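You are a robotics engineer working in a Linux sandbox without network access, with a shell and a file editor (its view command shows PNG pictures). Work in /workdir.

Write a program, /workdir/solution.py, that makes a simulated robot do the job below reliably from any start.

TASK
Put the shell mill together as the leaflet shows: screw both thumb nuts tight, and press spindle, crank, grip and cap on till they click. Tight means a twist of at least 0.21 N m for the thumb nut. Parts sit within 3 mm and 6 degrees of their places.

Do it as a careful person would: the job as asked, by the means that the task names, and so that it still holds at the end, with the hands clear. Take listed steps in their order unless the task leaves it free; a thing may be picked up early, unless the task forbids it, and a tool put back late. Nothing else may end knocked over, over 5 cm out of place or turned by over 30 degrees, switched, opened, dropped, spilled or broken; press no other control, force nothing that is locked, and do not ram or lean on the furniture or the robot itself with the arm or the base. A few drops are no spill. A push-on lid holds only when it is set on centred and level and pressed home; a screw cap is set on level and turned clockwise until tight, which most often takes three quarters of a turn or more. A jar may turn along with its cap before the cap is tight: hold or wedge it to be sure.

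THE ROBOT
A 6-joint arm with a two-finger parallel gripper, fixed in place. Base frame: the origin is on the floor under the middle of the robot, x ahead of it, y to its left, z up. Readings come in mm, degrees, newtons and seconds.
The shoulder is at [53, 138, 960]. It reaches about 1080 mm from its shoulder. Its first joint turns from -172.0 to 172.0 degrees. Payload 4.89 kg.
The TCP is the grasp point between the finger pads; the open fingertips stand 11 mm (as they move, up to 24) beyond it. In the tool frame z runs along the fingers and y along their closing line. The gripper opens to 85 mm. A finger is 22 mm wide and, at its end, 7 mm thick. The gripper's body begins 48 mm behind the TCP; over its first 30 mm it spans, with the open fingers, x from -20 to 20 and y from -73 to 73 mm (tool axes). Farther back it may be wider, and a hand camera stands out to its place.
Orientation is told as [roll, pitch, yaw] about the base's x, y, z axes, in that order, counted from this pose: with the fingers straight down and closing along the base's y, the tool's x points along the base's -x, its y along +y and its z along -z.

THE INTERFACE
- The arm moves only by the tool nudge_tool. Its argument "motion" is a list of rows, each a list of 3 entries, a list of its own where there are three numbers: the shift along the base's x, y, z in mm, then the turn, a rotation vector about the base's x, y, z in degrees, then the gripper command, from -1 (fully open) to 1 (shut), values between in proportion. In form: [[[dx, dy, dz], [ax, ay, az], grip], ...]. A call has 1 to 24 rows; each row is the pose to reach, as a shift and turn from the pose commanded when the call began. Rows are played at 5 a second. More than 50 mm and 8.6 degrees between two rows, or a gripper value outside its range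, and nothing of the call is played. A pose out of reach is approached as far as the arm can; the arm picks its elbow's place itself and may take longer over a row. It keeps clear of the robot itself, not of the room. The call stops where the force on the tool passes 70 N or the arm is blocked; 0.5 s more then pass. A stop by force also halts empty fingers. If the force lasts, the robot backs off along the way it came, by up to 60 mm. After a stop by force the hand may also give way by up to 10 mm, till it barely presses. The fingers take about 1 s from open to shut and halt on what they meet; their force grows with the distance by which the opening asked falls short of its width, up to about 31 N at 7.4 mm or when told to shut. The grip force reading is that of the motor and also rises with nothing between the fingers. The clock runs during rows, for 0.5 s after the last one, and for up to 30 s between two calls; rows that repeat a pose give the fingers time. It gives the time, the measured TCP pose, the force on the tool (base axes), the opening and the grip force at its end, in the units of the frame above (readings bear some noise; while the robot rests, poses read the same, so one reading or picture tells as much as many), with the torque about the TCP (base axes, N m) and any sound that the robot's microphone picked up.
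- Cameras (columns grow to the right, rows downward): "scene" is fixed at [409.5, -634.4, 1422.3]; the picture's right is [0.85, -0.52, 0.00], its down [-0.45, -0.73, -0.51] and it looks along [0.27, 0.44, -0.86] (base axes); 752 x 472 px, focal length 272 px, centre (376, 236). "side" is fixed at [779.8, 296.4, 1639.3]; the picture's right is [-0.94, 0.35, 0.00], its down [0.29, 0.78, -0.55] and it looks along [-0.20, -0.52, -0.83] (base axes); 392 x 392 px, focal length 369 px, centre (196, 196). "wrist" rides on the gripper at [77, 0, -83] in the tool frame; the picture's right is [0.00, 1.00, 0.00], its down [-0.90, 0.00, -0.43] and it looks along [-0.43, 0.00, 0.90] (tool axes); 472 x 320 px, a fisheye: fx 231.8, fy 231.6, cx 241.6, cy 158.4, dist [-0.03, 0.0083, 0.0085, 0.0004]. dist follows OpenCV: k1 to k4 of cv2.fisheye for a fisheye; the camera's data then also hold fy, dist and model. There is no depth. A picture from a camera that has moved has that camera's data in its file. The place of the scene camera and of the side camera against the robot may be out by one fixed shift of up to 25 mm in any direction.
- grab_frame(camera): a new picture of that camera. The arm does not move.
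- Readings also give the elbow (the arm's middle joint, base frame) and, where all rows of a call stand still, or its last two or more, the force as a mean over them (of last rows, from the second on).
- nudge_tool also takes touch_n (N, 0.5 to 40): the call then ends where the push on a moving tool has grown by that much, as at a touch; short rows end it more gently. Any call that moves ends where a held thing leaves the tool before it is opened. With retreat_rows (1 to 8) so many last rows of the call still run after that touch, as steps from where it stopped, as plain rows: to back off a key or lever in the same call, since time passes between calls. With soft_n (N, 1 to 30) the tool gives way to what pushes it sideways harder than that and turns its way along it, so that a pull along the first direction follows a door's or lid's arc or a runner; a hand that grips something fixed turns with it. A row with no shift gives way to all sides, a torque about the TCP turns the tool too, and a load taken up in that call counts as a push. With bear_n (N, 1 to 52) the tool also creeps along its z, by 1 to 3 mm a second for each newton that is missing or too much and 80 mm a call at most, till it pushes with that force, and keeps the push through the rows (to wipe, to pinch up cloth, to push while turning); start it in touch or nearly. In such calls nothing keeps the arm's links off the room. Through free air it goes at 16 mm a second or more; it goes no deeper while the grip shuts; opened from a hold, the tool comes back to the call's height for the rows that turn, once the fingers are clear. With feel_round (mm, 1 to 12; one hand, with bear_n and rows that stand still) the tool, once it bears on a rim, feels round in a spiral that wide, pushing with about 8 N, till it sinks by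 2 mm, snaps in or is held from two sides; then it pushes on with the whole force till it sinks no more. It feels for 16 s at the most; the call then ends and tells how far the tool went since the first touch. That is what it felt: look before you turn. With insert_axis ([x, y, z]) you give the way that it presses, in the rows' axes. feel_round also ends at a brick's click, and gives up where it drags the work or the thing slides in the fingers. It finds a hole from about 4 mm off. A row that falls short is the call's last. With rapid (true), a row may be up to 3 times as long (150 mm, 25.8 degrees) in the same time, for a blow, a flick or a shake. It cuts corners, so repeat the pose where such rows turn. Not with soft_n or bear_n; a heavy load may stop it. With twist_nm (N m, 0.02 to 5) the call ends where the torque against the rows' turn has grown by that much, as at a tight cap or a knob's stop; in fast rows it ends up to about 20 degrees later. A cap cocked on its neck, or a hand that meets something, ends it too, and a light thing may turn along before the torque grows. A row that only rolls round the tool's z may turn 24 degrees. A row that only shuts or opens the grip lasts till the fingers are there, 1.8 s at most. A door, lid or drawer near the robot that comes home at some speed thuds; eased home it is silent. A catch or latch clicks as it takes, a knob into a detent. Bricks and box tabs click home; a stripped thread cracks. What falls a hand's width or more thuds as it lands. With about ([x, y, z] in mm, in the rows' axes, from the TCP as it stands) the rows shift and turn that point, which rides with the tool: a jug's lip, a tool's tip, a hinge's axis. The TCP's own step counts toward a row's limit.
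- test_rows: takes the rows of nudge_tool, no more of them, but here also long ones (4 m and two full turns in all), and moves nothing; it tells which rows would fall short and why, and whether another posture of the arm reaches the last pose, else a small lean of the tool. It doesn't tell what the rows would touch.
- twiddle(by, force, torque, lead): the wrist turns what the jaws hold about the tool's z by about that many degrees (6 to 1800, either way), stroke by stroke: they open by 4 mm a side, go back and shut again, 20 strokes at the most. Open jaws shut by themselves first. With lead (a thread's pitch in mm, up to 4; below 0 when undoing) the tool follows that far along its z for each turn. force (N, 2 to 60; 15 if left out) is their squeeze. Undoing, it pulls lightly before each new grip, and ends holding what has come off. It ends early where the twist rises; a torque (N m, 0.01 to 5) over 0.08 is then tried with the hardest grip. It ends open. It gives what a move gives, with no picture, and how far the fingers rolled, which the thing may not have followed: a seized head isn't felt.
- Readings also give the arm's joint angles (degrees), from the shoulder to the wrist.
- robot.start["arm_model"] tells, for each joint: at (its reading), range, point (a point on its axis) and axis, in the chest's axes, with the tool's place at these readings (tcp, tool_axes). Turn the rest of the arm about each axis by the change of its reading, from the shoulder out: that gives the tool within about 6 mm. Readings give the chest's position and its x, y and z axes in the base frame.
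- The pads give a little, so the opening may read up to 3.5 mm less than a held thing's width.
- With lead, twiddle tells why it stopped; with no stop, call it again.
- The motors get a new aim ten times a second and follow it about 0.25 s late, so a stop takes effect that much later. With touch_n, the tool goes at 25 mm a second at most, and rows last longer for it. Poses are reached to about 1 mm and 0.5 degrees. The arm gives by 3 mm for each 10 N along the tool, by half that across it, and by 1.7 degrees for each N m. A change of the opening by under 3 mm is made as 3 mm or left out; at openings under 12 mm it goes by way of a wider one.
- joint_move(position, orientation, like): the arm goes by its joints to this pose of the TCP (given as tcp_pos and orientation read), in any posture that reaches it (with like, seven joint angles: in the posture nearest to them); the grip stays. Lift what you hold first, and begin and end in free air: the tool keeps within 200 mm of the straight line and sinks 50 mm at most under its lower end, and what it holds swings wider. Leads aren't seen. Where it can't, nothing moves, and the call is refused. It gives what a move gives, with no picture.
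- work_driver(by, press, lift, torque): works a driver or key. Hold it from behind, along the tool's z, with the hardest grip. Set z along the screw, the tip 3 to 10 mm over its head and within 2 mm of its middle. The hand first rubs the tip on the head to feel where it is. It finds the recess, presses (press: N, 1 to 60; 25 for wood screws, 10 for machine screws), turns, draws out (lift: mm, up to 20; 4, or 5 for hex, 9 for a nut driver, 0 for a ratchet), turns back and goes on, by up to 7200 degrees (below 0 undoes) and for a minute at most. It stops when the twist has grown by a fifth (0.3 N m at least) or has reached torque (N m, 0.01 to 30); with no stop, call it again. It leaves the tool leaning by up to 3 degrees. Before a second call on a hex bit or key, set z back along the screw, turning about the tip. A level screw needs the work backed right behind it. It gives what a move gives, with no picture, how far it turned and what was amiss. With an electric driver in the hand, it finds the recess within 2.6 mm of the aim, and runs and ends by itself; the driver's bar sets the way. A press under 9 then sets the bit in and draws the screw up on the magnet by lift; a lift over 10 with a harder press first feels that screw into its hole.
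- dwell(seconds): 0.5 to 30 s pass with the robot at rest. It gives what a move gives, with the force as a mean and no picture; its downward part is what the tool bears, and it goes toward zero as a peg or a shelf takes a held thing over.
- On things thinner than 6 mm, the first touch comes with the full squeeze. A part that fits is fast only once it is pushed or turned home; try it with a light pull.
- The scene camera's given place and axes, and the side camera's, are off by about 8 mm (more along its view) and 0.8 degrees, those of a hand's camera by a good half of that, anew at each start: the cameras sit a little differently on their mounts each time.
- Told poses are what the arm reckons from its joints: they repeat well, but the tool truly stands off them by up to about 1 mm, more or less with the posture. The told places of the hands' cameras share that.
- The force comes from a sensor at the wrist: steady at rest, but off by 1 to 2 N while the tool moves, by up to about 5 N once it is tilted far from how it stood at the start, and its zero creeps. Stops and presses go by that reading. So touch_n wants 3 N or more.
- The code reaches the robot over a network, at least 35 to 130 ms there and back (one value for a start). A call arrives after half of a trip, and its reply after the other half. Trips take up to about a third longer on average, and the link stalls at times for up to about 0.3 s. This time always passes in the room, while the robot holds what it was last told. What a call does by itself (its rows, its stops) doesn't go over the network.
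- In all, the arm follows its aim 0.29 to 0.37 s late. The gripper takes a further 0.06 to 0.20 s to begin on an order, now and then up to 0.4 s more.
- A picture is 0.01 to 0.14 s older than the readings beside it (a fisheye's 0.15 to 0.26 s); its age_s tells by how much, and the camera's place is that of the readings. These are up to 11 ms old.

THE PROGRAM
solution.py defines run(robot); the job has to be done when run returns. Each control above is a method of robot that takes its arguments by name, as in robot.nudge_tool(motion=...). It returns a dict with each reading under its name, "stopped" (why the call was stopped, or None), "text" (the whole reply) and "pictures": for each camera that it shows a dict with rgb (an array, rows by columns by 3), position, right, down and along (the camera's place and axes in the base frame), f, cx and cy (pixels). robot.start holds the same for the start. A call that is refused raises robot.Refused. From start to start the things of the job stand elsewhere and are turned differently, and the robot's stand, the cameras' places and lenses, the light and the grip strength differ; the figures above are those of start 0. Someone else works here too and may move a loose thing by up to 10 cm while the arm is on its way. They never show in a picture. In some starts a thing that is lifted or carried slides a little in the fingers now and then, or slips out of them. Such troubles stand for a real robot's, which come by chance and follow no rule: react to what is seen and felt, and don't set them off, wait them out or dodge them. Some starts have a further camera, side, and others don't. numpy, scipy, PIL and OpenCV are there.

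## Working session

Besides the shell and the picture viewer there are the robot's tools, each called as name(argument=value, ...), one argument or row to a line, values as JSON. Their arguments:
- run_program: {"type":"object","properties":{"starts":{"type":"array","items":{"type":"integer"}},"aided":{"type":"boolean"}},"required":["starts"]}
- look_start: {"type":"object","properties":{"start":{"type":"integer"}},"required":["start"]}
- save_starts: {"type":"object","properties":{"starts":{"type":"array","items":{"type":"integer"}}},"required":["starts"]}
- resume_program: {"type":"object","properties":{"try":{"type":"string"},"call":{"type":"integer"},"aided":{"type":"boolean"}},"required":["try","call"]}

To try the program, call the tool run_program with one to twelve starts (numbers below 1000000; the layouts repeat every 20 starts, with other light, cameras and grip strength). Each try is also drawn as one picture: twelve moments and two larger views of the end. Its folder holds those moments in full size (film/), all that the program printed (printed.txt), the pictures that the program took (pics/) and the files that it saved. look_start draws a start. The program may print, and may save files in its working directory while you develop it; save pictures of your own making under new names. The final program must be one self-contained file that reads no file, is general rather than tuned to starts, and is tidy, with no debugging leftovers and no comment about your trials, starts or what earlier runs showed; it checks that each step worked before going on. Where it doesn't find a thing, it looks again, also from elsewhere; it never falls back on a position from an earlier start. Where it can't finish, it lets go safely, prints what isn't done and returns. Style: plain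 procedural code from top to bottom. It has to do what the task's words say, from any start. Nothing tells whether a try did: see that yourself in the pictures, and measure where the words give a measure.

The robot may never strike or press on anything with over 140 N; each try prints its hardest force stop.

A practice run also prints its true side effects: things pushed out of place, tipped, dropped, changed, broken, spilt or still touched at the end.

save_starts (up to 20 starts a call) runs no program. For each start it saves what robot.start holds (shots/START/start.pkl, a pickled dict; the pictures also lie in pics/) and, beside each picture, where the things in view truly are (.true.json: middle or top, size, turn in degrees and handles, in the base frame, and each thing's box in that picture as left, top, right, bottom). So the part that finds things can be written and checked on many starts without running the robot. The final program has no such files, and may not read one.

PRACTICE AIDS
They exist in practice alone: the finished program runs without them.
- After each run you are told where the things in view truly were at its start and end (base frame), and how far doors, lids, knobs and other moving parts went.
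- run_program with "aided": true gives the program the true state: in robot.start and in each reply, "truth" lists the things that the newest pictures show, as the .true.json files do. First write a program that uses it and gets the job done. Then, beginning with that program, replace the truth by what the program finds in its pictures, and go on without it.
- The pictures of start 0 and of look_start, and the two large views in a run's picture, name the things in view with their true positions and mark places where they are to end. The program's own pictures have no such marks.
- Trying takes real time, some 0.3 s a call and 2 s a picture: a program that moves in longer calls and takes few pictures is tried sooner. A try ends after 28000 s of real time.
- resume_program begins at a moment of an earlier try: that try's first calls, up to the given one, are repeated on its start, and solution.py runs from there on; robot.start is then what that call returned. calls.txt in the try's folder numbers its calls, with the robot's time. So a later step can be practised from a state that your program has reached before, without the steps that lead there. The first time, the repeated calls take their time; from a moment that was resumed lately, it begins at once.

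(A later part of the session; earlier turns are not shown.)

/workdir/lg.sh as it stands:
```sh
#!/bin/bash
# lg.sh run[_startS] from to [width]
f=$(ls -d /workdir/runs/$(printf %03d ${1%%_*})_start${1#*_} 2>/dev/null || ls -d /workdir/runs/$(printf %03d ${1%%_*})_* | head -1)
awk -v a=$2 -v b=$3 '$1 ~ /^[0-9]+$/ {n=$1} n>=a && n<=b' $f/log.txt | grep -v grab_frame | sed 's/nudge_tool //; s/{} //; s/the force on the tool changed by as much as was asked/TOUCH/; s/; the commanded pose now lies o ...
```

```bash
cd /workdir && ls runs | tail -12; grep -h twiddle runs/024_*/log.txt | sed 's/  */ /g' | cut -c1-330 | head -30; cat exp_nut.py
```

```text
020_start7
021_start1
021_start12
021_start7
022_start1
022_start13
022_start17
022_start18
022_start2
022_start7
023_start12
024_start12
247 twiddle 0 {'by': 360, 'force': 25, 'torque': 0.3, 'lead': 1.25} t 837.8 p [ 52.1 0.8 188.8] F [-0.3 -0.6 -0.1] T [-0.06, -0.01, -0.03] w 41.2 0.1 fingers rolled: 1.0 | strokes: 2 | stopped: the twist at the wrist rose to the torque asked for
 # twiddle 0.3 [('bri', [0.0, 0.0, 154.0], 1, -135.0), ('thu', [-52.0, -0.0, 166.0], 0, -28.0), ('thu', [52.0, -1.0, 167.0], 0, -96.0), ('mil', [1.0, -0.0, 88.0], 0, -135.0)]
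261 twiddle 0 {'by': 360, 'force': 25, 'torque': 0.35, 'lead': 1.25} t 868.4 p [ 52. 0.3 188.7] F [-0.5 -0.5 0.7] T [-0.09, 0.0, 0.01] w 42.5 0.1 fingers rolled: 46.0 | strokes: 2 | stopped: the twist at the wrist rose to the torque asked for
 # twiddle 0.35 [('bri', [1.0, -0.0, 154.0], 1, -135.0), ('thu', [-52.0, -0.0, 166.0], 0, -28.0), ('thu', [52.0, -1.0, 167.0], 0, -135.0), ('mil', [1.0, -0.0, 88.0], 0, -135.0)]
275 twiddle 0 {'by': 360, 'force': 25, 'torque': 0.4, 'lead': 1.25} t 896.2 p [ 52. 0.4 188.6] F [-0.4 -0.8 0.3] T [-0.13, -0.04, 0.0] w 41.2 0.0 fingers rolled: 16.0 | strokes: 2 | stopped: the twist at the wrist rose to the torque asked for
 # twiddle 0.4 [('bri', [1.0, -0.0, 154.0], 0, -136.0), ('thu', [-52.0, -0.0, 166.0], 0, -28.0), ('thu', [52.0, -1.0, 167.0], 0, -170.0), ('mil', [1.0, -0.0, 88.0], 0, -135.0)]
289 twiddle 0 {'by': 360, 'force': 25, 'torque': 0.4, 'lead': 1.25} t 922.8 p [ 51.9 0.7 188.6] F [-0.3 -0.6 0.6] T [-0.08, -0.02, 0.01] w 41.2 0.0 fingers rolled: 1.0 | strokes: 2 | stopped: the twist at the wrist rose to the torque asked for
 # twiddle 0.4 [('bri', [1.0, -0.0, 154.0], 0, -136.0), ('thu', [-52.0, -0.0, 166.0], 0, -28.0), ('thu', [52.0, -1.0, 166.0], 0, 178.0), ('mil', [1.0, -0.0, 88.0], 0, -135.0)]
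303 twiddle 0 {'by': 360, 'force': 25, 'torque': 0.5, 'lead': 1.25} t 980.3 p [ 51.9 -0. 187.7] F [-0.4 -0.5 0.2] T [-0.08, -0.01, -0.01] w 41.5 0.1 fingers rolled: 360.0 | strokes: 6
 # twiddle 0.5 [('bri', [1.0, -0.0, 154.0], 0, -136.0), ('thu', [-52.0, -0.0, 166.0], 0, -28.0), ('thu', [52.0, -1.0, 166.0], 0, 150.0), ('mil', [1.0, -0.0, 88.0], 0, -135.0)]
317 twiddle 0 {'by': 360, 'force': 25, 'torque': 0.6, 'lead': 1.25} t 1026.8 p [ 52. 0. 188.3] F [-0.3 -0.7 -0. ] T [-0.08, -0.03, 0.0] w 41.5 0.0 fingers rolled: 360.0 | strokes: 4
 # twiddle 0.6 [('bri', [1.0, -0.0, 154.0], 0, -136.0), ('thu', [-52.0, -0.0, 166.0], 0, -28.0), ('thu', [52.0, -1.0, 166.0], 0, 139.0), ('mil', [1.0, -0.0, 88.0], 0, -135.0)]
331 twiddle 0 {'by': 360, 'force': 25, 'torque': 0.8, 'lead': 1.25} t 1068.4 p [ 52.1 0.7 189.2] F [-0.3 -1.1 0.2] T [-0.12, -0.09, -0.02] w 41.9 0.0 fingers rolled: 180.0 | strokes: 4 | stopped: it turns too hard, or the strokes slip, at about 0.56 N m
 # twiddle 0.8 [('bri', [1.0, -0.0, 154.0], 0, -136.0), ('thu', [-52.0, -0.0, 166.0], 0, -28.0), ('thu', [52.0, -1.0, 166.0], 0, 145.0), ('mil', [1.0, -0.0, 88.0], 0, -135.0)]
def tr(tag):
    snap(); say(tag, [(t['name'][:3], np.round(apply(inv(W.site), t['centre']), 0).tolist(), t['tilt'], t['yaw']) for t in W.robot.truth if t['name'] in ('thumb nut', 'mill box', 'bridge bar')])
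def run(robot):
    restore(robot, '021_start12', 'left_nut', 243)
    note(robot.start); W.aim = W.tool; W.opening = W.width; W.held = None
    tr('begin'); home = W.aim
    def regrip():
        set_opening(41); move(home, rest=1); set_opening(0); return W.aim
    for tq in (0.3, 0.35, 0.4, 0.4, 0.5, 0.6, 0.8):
        set_opening(41); move(home, rest=1)
        note(W.robot.twiddle(by=360, force=25, torque=tq, lead=1.25)); W.aim = W.tool; W.opening = W.width; tr(f'twiddle {tq}')
        s = regrip(); T = []
        for a in np.arange(1, 7, 1.0): play([s @ turn(z=a)] * 2); T.append(W.reply['torque'][2])
        tr(f'slow 6 {T}')
```

```bash
cd /workdir && cat src/c_fit.py src/e_table.py src/e_tparts.py src/e_uparts.py
```

```text
# ---------------------------------------------------------------- fitting shapes to pictures

CAMERA = shift(77.0, 0.0, -83.4) @ turn(y=-25.5) @ turn(z=90)  # the hand camera in the tool's frame, as told


def edge_field(image):
    """For each pixel: how plain an edge runs there (0 to 1), as a vector at twice the angle of its normal."""
    x, y = [cv2.Sobel(image, -1, *order, scale=0.125) for order in ((1, 0), (0, 1))]
    field = np.dstack([np.sum(x * x - y * y, 2), np.sum(2 * x * y, 2)])
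    strength = np.sqrt(norm(field, axis=2))
    level = 0.75 * cv2.dilate(strength, np.ones((3, 3))) + 0.25 * strength
    plain = np.clip((strength - 2) / 10, 0, 1) * (strength / (level + 1e-6)) ** 2
    return (unit(field) * plain[..., None]).astype(np.float32)


def make_view(picture):
    told = np.eye(4)
    told[:3] = np.stack([picture[key] for key in ('right', 'down', 'along', 'position')], 1)
    told[:3, :3] = Rotation.from_matrix(told[:3, :3]).as_matrix()
    image = picture['rgb'].astype(np.float32)
    return SimpleNamespace(image=image, edges=edge_field(image), told=told, pose=told @ W.mount, lens=picture,
                           tool=told @ inv(CAMERA), screens=[])


def project(view, points):
    """Where points of the base frame lie in the picture."""
    local = (points - view.pose[:3, 3]) @ view.pose[:3, :3]
    lens = view.lens
    if lens.get('model') != 'fisheye':
        return local[..., :2] / np.maximum(local[..., 2:], 1e-3) * lens['f'] + [lens['cx'], lens['cy']]
    radius = np.hypot(local[..., 0], local[..., 1]) + 1e-9
    angle = np.arctan2(radius, local[..., 2])
    bent = angle * np.polyval([*lens['dist'][::-1], 1.0], angle ** 2)
    return local[..., :2] * (bent / radius)[..., None] * [lens['f'], lens['fy']] + [lens['cx'], lens['cy']]


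def in_picture(view, pixels):
    rows, columns = view.image.shape[:2]
    inside = np.all((pixels > 3) & (pixels < [columns - 4, rows - 4]), -1)
    if view.lens.get('model') == 'fisheye':
        inside &= norm(pixels - [view.lens['cx'], view.lens['cy']], axis=-1) < 235
    return inside


def facing(shape, eye):
    return np.sum(shape.normals * (eye - shape.corners[shape.faces[:, 0]]), 1) > 0


def hidden(shape, points, eye):
    """Which points the shape hides from the eye, all in the shape's frame."""
    front = facing(shape, eye)
    corners, normals, rays = shape.corners[shape.faces[front]] - eye, shape.normals[front], points - eye
    walls = np.cross(corners, np.roll(corners, -1, 1))
    within = np.ones((len(points), len(corners)), bool)
    for side in range(4):
        within &= rays @ walls[:, side].T <= 1e-6
    share = np.sum(normals * corners[:, 0], 1) / np.minimum(rays @ normals.T, -1e-9)
    return np.any(within & (share < 1 - 1.2 / norm(rays, axis=1)[:, None]), 1)


def screened(view, points, screens=()):
    """Which points of the base frame the hand or other known things hide in this view."""
    out = np.zeros(len(points), bool)
    for shape, pose in [*view.screens, *screens]:
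        back = inv(pose)
        out |= hidden(shape, apply(back, points), apply(back, view.pose[:3, 3]))
    return out


def outline(shape, pose, view, screens=(), spacing=2.5):
    """Points on the edges that the view should show, their directions, and which lie on the silhouette."""
    eye = apply(inv(pose), view.pose[:3, 3])
    front = facing(shape, eye)
    a, b = front[shape.edges[:, 2]], front[shape.edges[:, 3]]
    shown = (a != b) | (a & shape.sharp)
    starts, ends = shape.corners[shape.edges[shown, 0]], shape.corners[shape.edges[shown, 1]]
    lengths = norm(unit(ends - eye) - unit(starts - eye), axis=1) * view.lens['f'] + 1e-9
    total = np.cumsum(lengths)
    marks = np.arange(spacing / 2, total[-1], max(spacing, total[-1] / 700))
    i = np.searchsorted(total, marks)
    points = ends[i] - (ends - starts)[i] * ((total[i] - marks) / lengths[i])[:, None]
    seen = ~hidden(shape, points, eye)
    points = apply(pose, points)
    seen &= in_picture(view, project(view, points))
    seen[seen] = ~screened(view, points[seen], screens)
    return points[seen], unit(ends - starts)[i][seen] @ pose[:3, :3].T, (a != b)[shown][i][seen]


def across_edges(view, points, directions):
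    """For points on edges: their pixels, how those move with the points, and the way across each edge (x, y)."""
    pixels, *moved = project(view, points + 0.1 * np.eye(4, 3, -1)[:, None])
    slopes = (np.stack(moved, 2) - pixels[..., None]) / 0.1
    return pixels, slopes, (unit(np.einsum('nij,nj->ni', slopes, directions))[:, ::-1] * [1, -1]).T


def find_edges(view, points, directions, reach):
    """Searches across each model edge.  Gives the miss in pixels, its weight and its slope by the point's place."""
    pixels, slopes, (x, y) = across_edges(view, points, directions)
    across, along = np.stack([x, y], 1), np.stack([-y, x], 1)
    steps = np.arange(-np.ceil(reach) - 1, np.ceil(reach) + 1.1, 0.5)
    grid = pixels[:, None] + steps[:, None] * across[:, None]
    colours = sum(cv2.remap(view.image, (grid + k * along[:, None]).astype(np.float32), None, cv2.INTER_CUBIC)
                  for k in (-1, 0, 1)) / 3
    colours = np.maximum(colours, 1.0)
    colours = colours ** 2 / (colours.mean((1, 2), keepdims=True) + 0.6 * colours.max((1, 2), keepdims=True))  # as light
    contrast = norm(colours[:, 2:] - colours[:, :-2], axis=2)
    left, middle, right, steps = contrast[:, :-2], contrast[:, 1:-1], contrast[:, 2:], steps[2:-2]
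    merit = (middle >= left) * (middle >= right) * np.minimum(middle, 60) * np.exp(-0.5 * (steps / (0.6 * reach)) ** 2)
    best = np.arange(len(points)), merit.argmax(1)
    miss = steps[best[1]] + 0.25 * (left - right)[best] / np.minimum((left - 2 * middle + right)[best], -1e-6)
    weight = (merit[best] > 0) * np.clip((middle[best] - 4) / 16, 0, 1)
    return np.where(weight > 0, miss, 0), weight, np.einsum('ni,nij->nj', across, slopes)


def fit(shape, pose, views, spread=(10, 10, 10, 20, 20, 20), axes=np.eye(4), reaches=(5, 4, 3, 2, 1.5), screens=(),
        guess=None):
    """Moves a pose till the shape's edges lie on those in the views.  Gives it, and the share of edges found.

    spread says how far (mm, degrees) it may well lie from the guess, along and round the given axes.
    """
    guess = pose if guess is None else guess
    frame = np.kron(np.eye(2), axes[:3, :3].T) / np.array(spread, float)[:, None]
    share = 0.0
    for reach in reaches:
        middle, rows, misses, weights = apply(pose, shape.middle), [], [], []
        for view in views:
            points, directions, _ = outline(shape, pose, view, screens)
            if len(points) > 3:
                miss, weight, slope = find_edges(view, points, directions, reach)
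                rows.append(np.hstack([slope, np.radians(np.cross(points - middle, slope))]))
                misses.append(miss)
                weights.append(weight)
        if not rows:
            return pose, 0.0
        rows, misses, weights = np.vstack(rows), np.concatenate(misses), np.concatenate(weights)
        off = np.r_[middle - apply(guess, shape.middle), rotvec(pose @ inv(guess))]
        step = np.zeros(6)
        for _ in range(5):
            trusted = rows.T * weights / (1 + ((misses - rows @ step) / (reach / 3)) ** 2)
            step = np.linalg.solve(trusted @ rows + frame.T @ frame, trusted @ misses - frame.T @ frame @ off)
        pose = shift(*step[:3]) @ about(middle, turn(*step[3:])) @ pose
        share = np.mean(np.sqrt(weights) * np.exp(-0.5 * ((misses - rows @ step) / 0.7) ** 2))
    return pose, share


def calibrate(views, reaches):
    """Fits the mill's place and the hand camera's true seat on its mount to several views at once."""
    for reach in reaches:
        rows, misses, weights = [], [], []
        for view in views:
            view.pose = view.told @ W.mount
            points, directions, _ = outline(MILL, W.mill, view)
            above = apply(inv(W.mill), points)[:, 2] > 12
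            miss, weight, slope = find_edges(view, points[above], directions[above], reach)
            axes, rays = view.pose[:3, :3], points[above] - view.pose[:3, 3]
            swing = np.cross(points[above] - W.mill[:3, 3], slope)[:, 2:]
            rows.append(np.hstack([slope, np.radians(swing), -slope @ axes, -np.radians(np.cross(rays, slope)) @ axes]))
            misses.append(miss)
            weights.append(weight)
        rows, misses, weights = np.vstack(rows), np.concatenate(misses), np.concatenate(weights)
        stiffness = np.diag(1 / np.array([50, 50, 50, 20, 2, 2, 2, 0.2, 0.2, 0.2]) ** 2)
        off = np.r_[np.zeros(4), W.mount[:3, 3], rotvec(W.mount)]
        step = np.zeros(10)
        for _ in range(6):
            trusted = rows.T * weights / (1 + ((misses - rows @ step) / (reach / 3)) ** 2)
            step = np.linalg.solve(trusted @ rows + stiffness, trusted @ misses - stiffness @ off)
        W.mill = shift(*step[:3]) @ W.mill @ turn(z=step[3])
        W.mount = W.mount @ shift(*step[4:7]) @ turn(*step[7:])
    for view in views:
        view.pose = view.told @ W.mount
    return np.mean(np.sqrt(weights) * np.exp(-0.5 * ((misses - rows @ step) / 0.7) ** 2))


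# ---------------------------------------------------------------- finding the board

WHITE, BLUE, WARM = 1, 2, 3


def tints(view):
    """Sorts a picture's pixels into white, blue and warm ones."""
    red, green, blue = np.moveaxis(cv2.GaussianBlur(view.image, (0, 0), 0.8) + 5, 2, 0)
    warmth = (red - blue) / (red + blue)
    white = (green > 100) & (warmth > 0) & (warmth < 0.28) & (np.abs(red - green) < 0.12 * (red + green))
    return np.select([white, (warmth <= 0) & (blue > 55), (warmth > 0.28) & (red > 1.2 * green)], [WHITE, BLUE, WARM])


def sample(view, layer, points):
    """What a layer of the picture holds at points of the base frame; 0 outside of it."""
    pixels = project(view, points)
    inside = in_picture(view, pixels) & ((points - view.pose[:3, 3]) @ view.pose[:3, 2] > 0)
    index = np.where(inside[..., None], pixels + 0.5, 0).astype(int)
    return layer[index[..., 1], index[..., 0]] * inside


def stand(places):
    """Upright poses from rows of x, y, z and heading."""
    poses = np.tile(np.eye(4), (len(places), 1, 1))
    poses[:, :3, :3] = Rotation.from_euler('z', places[:, 3:], degrees=True).as_matrix()
    poses[:, :3, 3] = places[:, :3]
    return poses


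def search(views, marks, frame, low, high, batches=3):
    """The upright pose, between bounds in a frame, at which most marks (x, y, z, tint) show their tint; and that share."""
    random, layers, marks = np.random.default_rng(0), [tints(view) for view in views], np.array(marks, float)
    best, spread = np.zeros((0, 4)), np.subtract(high, low) / (1000 * batches) ** 0.25
    for number in range(-batches, 9):
        if number < 0:
            places = np.vstack([best, random.uniform(low, high, (1000, 4))])
        else:
            places = np.vstack([best, np.repeat(best, 25, 0) + random.normal(size=(1000, 4)) * spread * 0.65 ** number])
        poses = frame @ stand(places)
        points = marks[:, :3] @ np.swapaxes(poses[:, :3, :3], 1, 2) + poses[:, None, :3, 3]
        shares = np.array([(sample(view, layer, points) == marks[:, 3]).mean(1) for view, layer in zip(views, layers)])
        order = np.argsort(-shares.sum(0))[:40]
        best = places[order]
    return poses[order[0]], shares[:, order[0]].max()


def rim(xs, ys, step):
    """Points round a rectangle."""
    across, along = np.arange(xs[0], xs[1], step), np.arange(ys[0], ys[1], step)
    return [(x, y) for x in across for y in ys] + [(x, y) for x in xs for y in along]


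def board_marks(gaps):
    marks = [(x, y, 74, WARM) for x, y in rim((-50, 50), (-48, 48), 20)]
    for gap in gaps:
        for sign, z, tint in ((-1, 0, WHITE), (1, -BOARD_THICK, BLUE)):
            edges = np.array(BOARD) + sign * gap * np.array([-1, 1, -1, 1])
            marks += [(x, y, z, tint) for x, y in rim(edges[:2], edges[2:], 80)]
    return marks


def leaflet_marks():
    """Its white margin, and the blue table round its foot."""
    half, deep, high = LEAFLET.size / [2, 2, 1]
    slope = [(x, -deep * (1 - z / high), z, WHITE) for x, z in rim((6 - half, half - 6), (6, high - 6), 30)]
    foot = [(x, -deep - gap, 0, BLUE) for x in np.linspace(-half, half, 12) for gap in (6, 14)]
    return slope + foot + [(x, y - deep, 0, BLUE) for x in (-half - 12, half + 12) for y in (0, 20, 40, 60)]


# ---------------------------------------------------------------- finding the parts

# A hue is the logarithms of red over green and of green over blue, with the board as white.
TABLE_HUE = np.array([-0.23, -0.2])


def floor_plan():
    """The middle of each cell of the map, on the board or the table."""
    plan = np.stack(np.meshgrid(*[CORNER[i] + CELL * (np.arange(CELLS[i]) + 0.5) for i in (0, 1)], indexing='ij'), -1)
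    return np.dstack([plan, ground(plan)])


def light(view):
    """A picture's brightness and hue, as logarithms."""
    logs = np.log(cv2.GaussianBlur(view.image, (0, 0), 0.5) + 6) - W.white
    return np.dstack([logs.mean(2), logs[..., :2] - logs[..., 1:]]).astype(np.float32)


def hand_mask(view):
    """Where the hand is in the picture."""
    mask = np.zeros(view.image.shape[:2], np.uint8)
    for solid in view.hand:
        cv2.fillConvexPoly(mask, cv2.convexHull(project(view, apply(view.tool, skin(mesh(solid), 12))).astype(np.int32)), 1)
    return cv2.dilate(mask, np.ones((13, 13), np.uint8))


def seen_from_above(views):
    """For each cell: how surely all views show something other than bare ground there (0 to 1), its hue, and
    whether it was seen at all."""
    plan = floor_plan()
    points, on_board = apply(W.site, plan), plan[..., 2] == 0
    bare = np.where(on_board[..., None], 0, TABLE_HUE)
    filled, hues, total = np.ones(CELLS, np.float32), np.zeros((*CELLS, 2)), np.full(CELLS, 1e-9)
    for view in views:
        pixels, steep = project(view, points), unit(view.pose[:3, 3] - points)[..., 2]
        flat = cv2.remap(np.dstack([light(view), hand_mask(view)]), pixels.astype(np.float32), None, cv2.INTER_LINEAR)
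        valid = in_picture(view, pixels) & (flat[..., 3] == 0) & (steep > 0.62)
        off_hue = norm(flat[..., 1:3] - bare, axis=2)
        plain, level = valid & (off_hue < 0.17), np.zeros(CELLS)
        for size in (61, 31, 21):
            for side in (on_board, ~on_board):
                weight = (plain & side).astype(np.float32)
                level[side] = (cv2.blur(flat[..., 0] * weight, (size, size)) / (cv2.blur(weight, (size, size)) + 1e-4))[side]
            plain = valid & (off_hue < 0.17) & (flat[..., 0] > level - 0.25)
        patches = cv2.morphologyEx(np.hypot(off_hue, 0.7 * (flat[..., 0] - level)), cv2.MORPH_OPEN, np.ones((4, 4)))
        spots = np.abs(flat[..., 0] - [median_filter(flat[..., 0], size) for size in ((25, 1), (1, 25))]).min(0)
        shown = np.maximum(patches / 0.3 - 0.4, cv2.GaussianBlur(np.minimum(spots, 0.3), (0, 0), 1.0) / 0.15 - 0.15)
        filled[valid] = np.clip(shown, 0, filled)[valid]
        weight = valid * steep ** 12
        hues, total = hues + flat[..., 1:3] * weight[..., None], total + weight
    return filled, hues / total[..., None], total > 1e-3


# How each kind looks from above: its hue (None for steel), length and width.  The easiest to tell come first.
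LOOKS = {'drawer': ((0.41, 0.32), 102, 100), 'hopper': ((1.1, 0.14), 78, 78), 'bar': (None, 132, 23),
         'crank': (None, 115, 16), 'nut': ((0.24, 0.9), 27, 27), 'holder': ((0.26, 0.38), 38, 38), 'spindle': (None, 142, 11),
         'grip': ((0.46, 0.53), 31, 31), 'spacer': ((-0.34, -0.59), 21, 21), 'cap': ((0.93, 0.02), 20, 20),
         'ring': (None, 49, 49), 'cone': (None, 30, 30), 'spring': (None, 16, 16)}


def candidates(kind, filled, hues, free):
    """The likeliest spots (x, y, heading, score) for a kind of part in a map from above."""
    hue, length, width = LOOKS[kind]
    hue, palest = (np.array(hue), 0.5) if hue else (TABLE_HUE, -0.3)
    off_hue = norm(hues - np.clip(hues @ hue / (hue @ hue), palest, 1.3)[..., None] * hue, axis=2)
    alike = (filled * np.exp(-0.5 * (off_hue / 0.16) ** 2)).astype(np.float32)
    if length <= 50:
        _, patches, sizes, _ = cv2.connectedComponentsWithStats((alike > 0.4).astype(np.uint8))
        alike[(patches > 0) & (sizes[patches, cv2.CC_STAT_AREA] * CELL ** 2 > 4 * length * width + 1000)] *= 0.4
    x, y = CELL * (np.mgrid[:91, :91] - 45)
    headings, scores = [0] if length == width else range(0, 180, 5), []
    for angle in np.radians(headings):
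        along, across = x * np.cos(angle) + y * np.sin(angle), y * np.cos(angle) - x * np.sin(angle)
        gap = np.hypot(x, y) - width / 2 if length == width else np.maximum(abs(along) - length / 2, abs(across) - width / 2)
        inner, outer = gap < 0, (gap > 2) & (gap < 8)
        scores.append(cv2.filter2D(alike, -1, inner / inner.sum() - outer / outer.sum()))
    best, found = np.max(scores, 0) * free, []
    for _ in range(4):
        i, j = np.unravel_index(best.argmax(), CELLS)
        if best[i, j] > max(0.05, 0.3 * found[0][3] if found else 0):
            found.append((*(CORNER + CELL * (np.array([i, j]) + 0.5)), headings[np.argmax([s[i, j] for s in scores])], best[i, j]))
        cv2.circle(best, (int(j), int(i)), int(max(0.7 * length, 20) / CELL), 0, -1)
    return found


def ground_gap(kind, pose):
    points = apply(inv(W.site) @ pose, SKINS[kind])
    return (points[:, 2] - ground(points)).min()


def lies(kind, middle, yaw):
    """The ways in which a part may lie on the ground with its middle over a point of the board's frame."""
    if kind == 'holder':
        turns = [turn(z=angle) for angle in range(0, 90, 15)]
    elif kind == 'drawer':
        turns = [turn(z=yaw + side + angle) for side in range(0, 360, 90) for angle in (-15, -10, -5, 0, 5, 10, 15)]
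    elif kind in ('bar', 'crank', 'spindle'):
        rolls = {'bar': (0, 40, 90), 'crank': (0, 90, -90, 120, -120, 170), 'spindle': (0,)}[kind]
        turns = [turn(z=yaw + end + angle) @ turn(x=roll) @ turn(y=90 * (kind == 'spindle'))
                 for end in (0, 180) for angle in (-7, -3.5, 0, 3.5, 7) for roll in rolls]
    else:
        slopes = {'hopper': (0, 60, 180), 'grip': (0, 55, 80, 180), 'spring': (0, 45, 90), 'spacer': (0, 45, 90),
                  'cap': (0, 45, 90, 180)}.get(kind, (0, 30, 55, 90, 180))
        turns = [turn(z=angle) @ turn(y=slope) for slope in slopes for angle in range(0, 360, 24 if slope % 180 else 360)]
        turns += [shift(x, y) for x, y in product(max(11, LOOKS[kind][1] / 3.5) * np.array([-1, 0, 1]), repeat=2) if x or y]
    poses = [W.site @ shift(*middle[:2]) @ way @ shift(*-SKINS[kind].mean(0)) for way in turns]
    return [shift(z=-ground_gap(kind, pose)) @ pose for pose in poses]


def merit(kind, pose, views, screens):
    """How well a part lying so explains the views: the edges found, less those missing, in pixels per view."""
    total = 0.0
    for view in views:
        points, directions, outer = outline(SHAPES[kind], pose, view, screens, 1.5)
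        if len(points) > 3:
            miss, weight, _ = find_edges(view, points, directions, 1.5)
            found = np.sqrt(weight) * np.exp(-0.5 * (miss / 0.6) ** 2)
            total += np.sum(np.where(outer, found - 0.35, 0.6 * (found - 0.3))) * 1.5
    return total / len(views) * (1 if total < 0 else 1 / (1 + (ground_gap(kind, pose) / 6) ** 2))


def slide(kind, pose, views, screens):
    """Shifts a pose to where its outline lies best on edges of the views; gives how well, and the new pose."""
    middle = apply(pose, SHAPES[kind].middle)
    pixel = np.mean([norm(view.pose[:3, 3] - middle) / view.lens['f'] for view in views])
    offsets = pixel * np.array(list(product(np.arange(-12, 13, 1.5), np.arange(-12, 13, 1.5), (-5, -2.5, 0, 2.5))))
    scores = -0.5 * (offsets[:, 2] / pixel) ** 2 / 6
    for view in views:
        points, directions, outer = outline(SHAPES[kind], pose, view, screens, 2.0)
        every = len(points) // 60 + 1
        if len(points) > 3:
            pixels, slopes, (x, y) = across_edges(view, points[::every], directions[::every])
            grid = pixels[:, None] + offsets @ np.swapaxes(slopes, 1, 2)
            tensors = cv2.remap(view.edges, grid.astype(np.float32), None, cv2.INTER_LINEAR)
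            found = np.maximum(np.einsum('nmk,nk->nm', tensors, np.stack([x * x - y * y, 2 * x * y], 1)), 0)
            scores = scores + 2 * every * np.where(outer[::every], 1, 0.6) @ (found - 0.25) / len(views)
    return scores.max(), shift(*offsets[scores.argmax()]) @ pose


def locate(kind, starts, views, screens=()):
    """The best fit of a part from several first guesses: its merit, its pose and the share of its edges found."""
    fits = [slide(kind, pose, views, screens) for pose in starts]
    for count, reaches in ((8, (4, 3, 2.5)), (3, (3, 2.5, 2, 1.5, 1.5))):
        starts = [one[1] for one in sorted(fits, key=lambda one: -one[0])[:count]]
        fits = [fit(SHAPES[kind], pose, views, (6, 6, 3, 20, 20, 20), reaches=reaches, screens=screens) for pose in starts]
        fits = [(merit(kind, pose, views, screens), pose, share) for pose, share in fits]
    return max(fits, key=lambda one: one[0])


def settle(kind, pose, views):
    """Sets a part that lies nearly level on even ground exactly so, the right way up if both ways are alike."""
    shape = SHAPES[kind]
    middle = apply(pose, shape.middle)
    if kind in EITHER_WAY_UP and pose[2, 2] < 0:
        pose = pose @ about(shape.middle, turn(x=180))
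    foot = ground(apply(inv(W.site) @ pose, SKINS[kind][SKINS[kind][:, 2] < 1]))
    even = np.ptp(foot) == 0 or ground(apply(inv(W.site) @ pose, SKINS[kind].mean(0))) == 0
    if tilt(pose) < (7 if even else 2) and kind != 'spindle':
        pose = shift(*middle) @ turn(z=heading(pose[:3, 0])) @ shift(*-shape.middle)
        pose = shift(z=-ground_gap(kind, pose)) @ pose
        pose = fit(shape, pose, views, (5, 5, 0.15, 0.01, 0.01, 10), reaches=(3, 2, 1.5))[0]
    return pose


def shadow(part, views):
    """The cells of the map that a known part covers, or hides from the steepest of the views."""
    points, covered = apply(inv(W.site) @ part.pose, SKINS[part.kind]), np.zeros(CELLS, np.uint8)
    eye = apply(inv(W.site), nearest_views(views, apply(part.pose, SHAPES[part.kind].middle), 1)[0].pose[:3, 3])
    cast = eye + (points - eye) * ((eye[2] - ground(points)) / np.maximum(eye[2] - points[:, 2], 30))[:, None]
    cv2.fillConvexPoly(covered, cv2.convexHull(np.stack(cells(np.vstack([points, cast[points[:, 2] < 110]]))[::-1], 1).astype(np.int32)), 1)
    return cv2.dilate(covered, np.ones((5, 5), np.uint8)) > 0


def nearest_views(views, point, count):
    def slant(view):
        unseen = not in_picture(view, project(view, point)) or screened(view, point[None])[0]
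        return unseen - unit(view.pose[:3, 3] - point)[2]
    return sorted(views, key=slant)[:count]


def new_part(kind, pose, name=None):
    """Adds a part to the known ones.  It has a name once it is where it belongs."""
    W.parts.append(SimpleNamespace(kind=kind, pose=pose, name=name, seat=None))
    return W.parts[-1]


def find_part(kind, views, filled, hues, free):
    """The likeliest pose of a part of this kind on the table, or None."""
    best, best_pose = 0.0, None
    for x, y, yaw, score in candidates(kind, filled, hues, free):
        spot = np.array([x, y, ground(np.array([x, y]))])
        near = nearest_views(views, apply(W.site, spot), 3)
        eye = apply(inv(W.site), near[0].pose[:3, 3])
        spot[1] += (eye[1] - y) * SHAPES[kind].size[2] / 3 / eye[2]
        value, pose, share = locate(kind, lies(kind, spot, yaw), near)
        misled = sum(other == kind and norm(point - apply(pose, SHAPES[kind].middle)) < 20 for other, point in W.misses)
        value *= np.sqrt(score) * 0.5 ** misled
        if value > best:
            best, best_pose = value, pose
    say('found', kind, best_pose is not None and desc(best_pose), round(best))
    return best_pose


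def spindle_in_holder(views):
    """The spindle's pose if it stands in its holder, or None."""
    for holder in [part for part in W.parts if part.kind == 'holder']:
        near = nearest_views(views, holder.pose[:3, 3], 3)
        pose, share = fit(SHAPES['spindle'], holder.pose, near, (2, 2, 0.01, 1, 1, 0.01), screens=screens_for('spindle'))
        if share > 0.4:
            return pose
    return None


def screens_for(kind):
    return [(SHAPES[part.kind], part.pose) for part in W.parts if kind == 'spindle' and part.kind == 'holder']


def find_parts(kinds, views):
    """Finds parts of these kinds in views from above, and maps whatever else is on the table."""
    filled, hues, seen = seen_from_above(views)
    table = (W.fixed <= 0) & (floor_plan()[..., 1] > TABLE_FRONT)
    free = cv2.erode((table & seen).astype(np.uint8), np.ones((9, 9))) > 0
    for part in W.parts:
        filled[shadow(part, views)] = 0
    for kind in sorted(kinds, key=list(LOOKS).index):
        pose = spindle_in_holder(views) if kind == 'spindle' else None
        pose = find_part(kind, views, filled, hues, free) if pose is None else pose
        if pose is not None:
            pose = settle(kind, pose, nearest_views(views, pose[:3, 3], 3))
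            filled[shadow(new_part(kind, pose, 'holder' if kind == 'holder' else None), views)] = 0
    other = cv2.morphologyEx(((filled > 0.5) & table).astype(np.uint8), cv2.MORPH_OPEN, np.ones((17, 17)))
    other = cv2.dilate(other, np.ones((31, 31))) & (filled > 0.5) & table
    W.clutter = np.where(cv2.dilate(other, np.ones((5, 5))), 70, -BOARD_THICK).astype(np.float32)
```

```bash
cd /workdir && ./lg.sh 22_2 145 152 220; echo; ./lg.sh 22_7 166 200 200; grep -h '# check' runs/02[12]_*/log.txt | awk '{k=$3; i=4; if ($4=="nut"){k="nut"; i=5}; s[k]=s[k]" "$i"/"$(i+1)"/"$(i+2)} END {for (k in s) print k, s[k]}'
```

```text
 # still there 0.66 [-0.12 0.08 0.01]
146 8 {'touch_n': 8} t 316.2 p [-176.9 -100.6 39.6] F [ 0.5 -1.2 0.7] T [-0.05, -0.12, 0.02] w 64.0 0.0 
147 4 {'touch_n': 6} t 317.7 p [-177. -95.9 33.8] F [ 0.6 -1.1 0.6] T [-0.02, -0.1, 0.04] w 64.0 0.0 
148 3 t 319.6 p [-176.5 -96.1 33.8] F [ 0.9 -0.9 0.5] T [0.03, -0.12, 0.06] w 47.9 36.6 
 # in hand ring [-1.1 0.4 0.6] [-0. -0.4 0.1] 0.78 TRUTH-off [-0.5 -0.3 -1.2] tilt 0
150 8 t 321.7 p [-176.4 -95.8 73.3] F [ 0.6 -0.7 0.5] T [-0.01, -0.11, 0.0] w 31.8 1.5 stopped in row 8: the held thing left the tool; the commanded pose is now the measured one
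 # TROUBLE Trouble('the ring did not come up')
151 3 t 323.0 p [-176.4 -95.7 73.4] F [ 0.8 -0.9 0.6] T [-0.01, -0.13, 0.02] w 0.0 23.6 
152 21 t 328.2 p [402.9 -75. 226.5] F [ 0.2 -0.1 -0.5] T [0.05, -0.02, 0.02] w 84.7 0.1 

167 12 t 372.4 p [306.3 74.5 121.8] F [-0.3 0.6 0.6] T [0.04, 0.08, -0.01] w 13.9 0.1 
 # examine bar [346.2 73.6 -2.5] ax [38.7 3.5] tilt 38.9 yaw 95.3 [0.73 0.56] gap 0.4 TRUTH-off [ 1.3 0.8 -0.8] tilt 39 
 # take bar [-48. 0. 5.] 0 0 hand tilt 21 38 8.5
169 20 t 378.8 p [377.3 27.9 65. ] F [-0.6 -0.9 0.6] T [-0.15, 0.04, -0.06] w 37.9 0.1 
 # still there 0.73 [ 0.03 -0.6 -0. ]
171 8 {'touch_n': 8} t 381.3 p [364.6 27.3 30.7] F [-0.1 -0.8 0.7] T [-0.12, 0.0, -0.05] w 37.9 0.0 
172 4 {'touch_n': 6} t 382.9 p [361.2 26.8 23.3] F [-0.6 -0.2 0.8] T [-0.11, 0.11, -0.01] w 37.9 0.0 
173 3 t 384.2 p [361.5 26.5 23.4] F [-0.1 -0.6 1.4] T [-0.08, 0.01, -0.03] w 0.0 33.2 stopped in row 1: the held thing left the tool; the commanded pose is now the measured one
174 3 t 386.1 p [361.9 26.8 24.6] F [ 0. -0.4 4. ] T [-0.2, 0.01, -0.03] w 38.9 0.1 
175 6 t 388.1 p [372. 27.9 51.5] F [-0.5 -0.8 0.6] T [-0.14, 0.04, -0.05] w 37.9 0.0 
 # TROUBLE Trouble('the bar could not be gripped')
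176 12 t 391.4 p [332. 101.9 123.1] F [-0.7 1. -0.2] T [0.01, 0.18, 0.04] w 37.9 0.1 
178 11 t 394.7 p [369.5 35.5 120.3] F [-0.4 0.1 0. ] T [-0.02, 0.07, -0.01] w 37.9 0.0 
 # examine bar [350.8 44.7 -10.9] ax [ 2.6 -0.1] tilt 2.6 yaw -90.0 [0.45 0.33] gap -10.6 TRUTH-off [19.3 32.9 0.5] tilt 0 
180 14 t 399.8 p [326.8 37.5 120.2] F [ 0. -0.6 0.1] T [-0.06, -0.06, 0.01] w 37.9 0.1 
 # examine bar [348.6 49.3 -8.1] ax [39.1 0.4] tilt 39.1 yaw 90.1 [0.3 0.36 0.36] gap -5.5 TRUTH-off [18.6 28.2 -1.2] tilt 0 
182 14 t 405.8 p [307. 75. 120.5] F [-0.1 0.1 0.1] T [-0.01, 0.02, 0.0] w 37.9 0.1 
 # examine bar [370. 77.3 -9.9] ax [ 0. -0.] tilt 0.0 yaw 96.8 [0.66 0.79 0.87 0.92] gap 0.0 TRUTH-off [ 0.4 0.3 -0.5] tilt 0 
 # take bar [-30. 0. 10.] 180 0 hand tilt 0 38 0.5
184 17 t 412.5 p [373.7 47.7 61.8] F [-0.4 -0.1 0.5] T [-0.03, 0.04, 0.0] w 37.9 0.0 
 # still there 0.75 [-0.17 0.18 0.25]
186 8 {'touch_n': 8} t 415.0 p [373.7 47.4 24.8] F [-0.4 -0.4 0.3] T [-0.06, 0.03, 0.0] w 37.9 0.1 
187 4 {'touch_n': 6} t 416.6 p [373.5 47.5 16.5] F [-0.3 0.1 0.2] T [-0.02, 0.07, 0.02] w 37.9 0.1 
188 3 t 418.5 p [373.5 47.5 16.6] F [-0.6 -0.1 0.2] T [-0.05, 0.04, 0.03] w 22.1 40.9 
 # in hand bar [-0.3 0.1 -1. ] [-0.4 0.6 0. ] 0.76 TRUTH-off [ 0.4 0.3 -0.5] tilt 0
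190 8 t 421.1 p [373.4 46.7 56.2] F [ 0.1 0.2 -1.8] T [0.07, 0.06, -0.01] w 22.1 40.7 
191 24 t 426.8 p [122.5 17.8 195.7] F [-0.1 -0.6 -1.7] T [-0.11, -0.07, 0.01] w 22.1 40.9 
192 18 t 431.1 p [-29.7 0.5 246.3] F [-0.1 -0.2 -1. ] T [0.0, -0.05, 0.01] w 22.1 41.0 
 # in hand bar [-0.1 0.1 -0.7] [-0.3 -0.1 0.1] 0.71 TRUTH-off [ 0.6 0.5 -0.1] tilt 0
 # slid 0.4 0.7 0.76 0.71
 # mill [1.1 0.4 0. ] ax [0. 0.] tilt 0.0 yaw 0.0 0.87
194 7 {'touch_n': 6} t 433.5 p [-28.5 0.3 234.8] F [-0.1 -0.3 -1.1] T [0.0, -0.05, 0.0] w 22.1 40.8 
195 10 {'touch_n': 5} t 436.3 p [-29.3 -0.1 222.9] F [-0.1 -0.1 -1.4] T [0.03, -0.02, 0.02] w 22.1 40.8 
 # sink False 46.9 [ 0.01 -0.1 -0.26]
196 13 {'touch_n': 5} t 439.6 p [-28.8 -0.1 182.5] F [-0.6 -0.4 -1.9] T [-0.05, -0.01, 0.0] w 22.1 41.0 
 # sink False 6.5 [-0.18 0.16 -0.56]
197 9 {'touch_n': 5} t 441.9 p [-29. -0.1 176.9] F [-0.6 -0.2 -1.3] T [-0.05, 0.01, 0.01] w 22.1 40.4 stopped in row 8: TOUCH
 # sink True 0.9 [-0.39 -0.02 -0.14]
198 4 {'touch_n': 5} t 443.1 p [-29.2 -0.1 176.7] F [-0.5 -0.5 0.5] T [-0.03, -0.01, 0.02] w 22.1 41.0 stopped in row 3: TOUCH
 # sink True 0.7 [-0.25 -0.3 1.66]
 # on bar 0.7
199 3 t 444.9 p [-29.2 -0.1 176.7] F [-0.5 -0.2 0.4] T [-0.07, 0.04, 0.01] w 32.4 0.1 
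200 7 t 447.0 p [-29.1 -0.2 207.1] F [-0.1 -0.5 0.3] T [-0.06, -0.03, 0.0] w 32.4 0.1 
spacer  0.85/0.4/2.1
spindle  0.69/0.7/1.0 0.69/0.9/1.1 0.75/0.9/1.2 0.69/1.0/1.2 0.71/1.1/1.3 0.81/1.0/1.2 0.61/0.7/0.4 0.62/1.3/0.9 0.63/1.0/1.4
cap  0.89/1.7/0.8
nut  0.87/1.2/1.9 0.78/0.9/2.3 0.86/0.8/1.9 0.82/1.5/2.3
hopper  0.85/1.3/0.5 0.8/0.9/0.3 0.84/0.8/0.2 0.83/0.7/0.3 0.8/1.4/0.1 0.87/0.8/0.2 0.83/0.3/0.4 0.82/1.3/0.2 0.79/0.5/0.1
ring  0.85/0.8/0.8 0.89/1.0/0.7 0.86/0.3/0.5 0.87/0.7/1.0 0.87/0.6/0.5 0.87/0.8/0.8 0.78/1.5/0.4 0.88/1.0/0.4 0.79/1.1/0.3
crank  0.71/1.8/0.4
cone  0.55/1.4/4.2 0.57/0.6/1.5 0.54/1.2/0.6 0.55/2.1/4.6 0.58/0.8/1.7 0.61/2.3/4.2 0.58/0.7/2.3 0.6/0.8/3.0 0.53/1.1/1.3
drawer  0.72/2.5/0.3 0.64/2.9/1.3 0.63/2.3/0.3 0.74/2.4/0.6 0.69/2.0/0.4 0.61/1.5/0.2 0.64/2.4/0.5 0.65/0.9/1.4 0.64/3.0/1.0
spring  0.84/1.0/0.6 0.75/0.6/0.7 0.79/0.6/0.9 0.68/0.7/1.0 0.68/0.4/1.0 0.76/0.8/0.8 0.67/0.2/1.6 0.68/0.3/0.5 0.77/0.9/0.6
grip  0.81/2.2/1.2
bar  0.73/1.0/0.5 0.8/2.2/0.5 0.77/1.9/0.5 0.67/1.4/0.8 0.76/1.4/1.2 0.68/1.5/0.3 0.73/0.5/0.2 0.66/2.0/0.3
```

```bash
cd /workdir && ls runs/021_start12/*.jpg | head -80 | tr '\n' ' '; python3 - <<'E'
import cv2,glob,numpy as np
fs=sorted(glob.glob('/workdir/runs/022_start1[378]/d*spindle.jpg'))
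ims=[cv2.imread(f) for f in fs]
ims=[np.hstack([i,np.zeros((220,440-i.shape[1],3),np.uint8)]) for i in ims][:9]
cv2.imwrite('/tmp/a.png',np.vstack([np.hstack(ims[i:i+3]) for i in range(0,len(ims)-2,3)]))
E
```

```text
runs/021_start12/d034_drawer.jpg runs/021_start12/d040_hand_drawer.jpg runs/021_start12/d043_hand_drawer.jpg runs/021_start12/d054_check_drawer.jpg runs/021_start12/d058_spindle.jpg runs/021_start12/d064_hand_spindle.jpg runs/021_start12/d067_hand_spindle.jpg runs/021_start12/d076_check_spindle.jpg runs/021_start12/d080_spring.jpg runs/021_start12/d086_hand_spring.jpg runs/021_start12/d089_hand_spring.jpg runs/021_start12/d098_check_spring.jpg runs/021_start12/d102_cone.jpg runs/021_start12/d108_hand_cone.jpg runs/021_start12/d111_hand_cone.jpg runs/021_start12/d120_check_cone.jpg runs/021_start12/d124_ring.jpg runs/021_start12/d130_hand_ring.jpg runs/021_start12/d133_hand_ring.jpg runs/021_start12/d145_check_ring.jpg runs/021_start12/d149_hopper.jpg runs/021_start12/d155_hand_hopper.jpg runs/021_start12/d158_hand_hopper.jpg runs/021_start12/d166_check_hopper.jpg runs/021_start12/d170_bar.jpg runs/021_start12/d176_hand_bar.jpg runs/021_start12/d179_hand_bar.jpg runs/021_start12/d188_check_bar.jpg runs/021_start12/d192_nut.jpg runs/021_start12/d198_hand_nut.jpg runs/021_start12/d201_hand_nut.jpg runs/021_start12/d219_check_nut.jpg runs/021_start12/d223_nut.jpg runs/021_start12/d229_hand_nut.jpg runs/021_start12/d232_hand_nut.jpg runs/021_start12/d249_check_nut.jpg runs/021_start12/d253_spacer.jpg runs/021_start12/d259_hand_spacer.jpg runs/021_start12/d262_hand_spacer.jpg runs/021_start12/d270_check_spacer.jpg runs/021_start12/d274_crank.jpg runs/021_start12/d280_hand_crank.jpg runs/021_start12/d283_hand_crank.jpg runs/021_start12/d299_check_crank.jpg runs/021_start12/d303_grip.jpg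 runs/021_start12/d309_hand_grip.jpg runs/021_start12/d312_hand_grip.jpg runs/021_start12/d326_check_grip.jpg runs/021_start12/d330_cap.jpg runs/021_start12/d336_hand_cap.jpg runs/021_start12/d339_hand_cap.jpg runs/021_start12/d351_check_cap.jpg 
```

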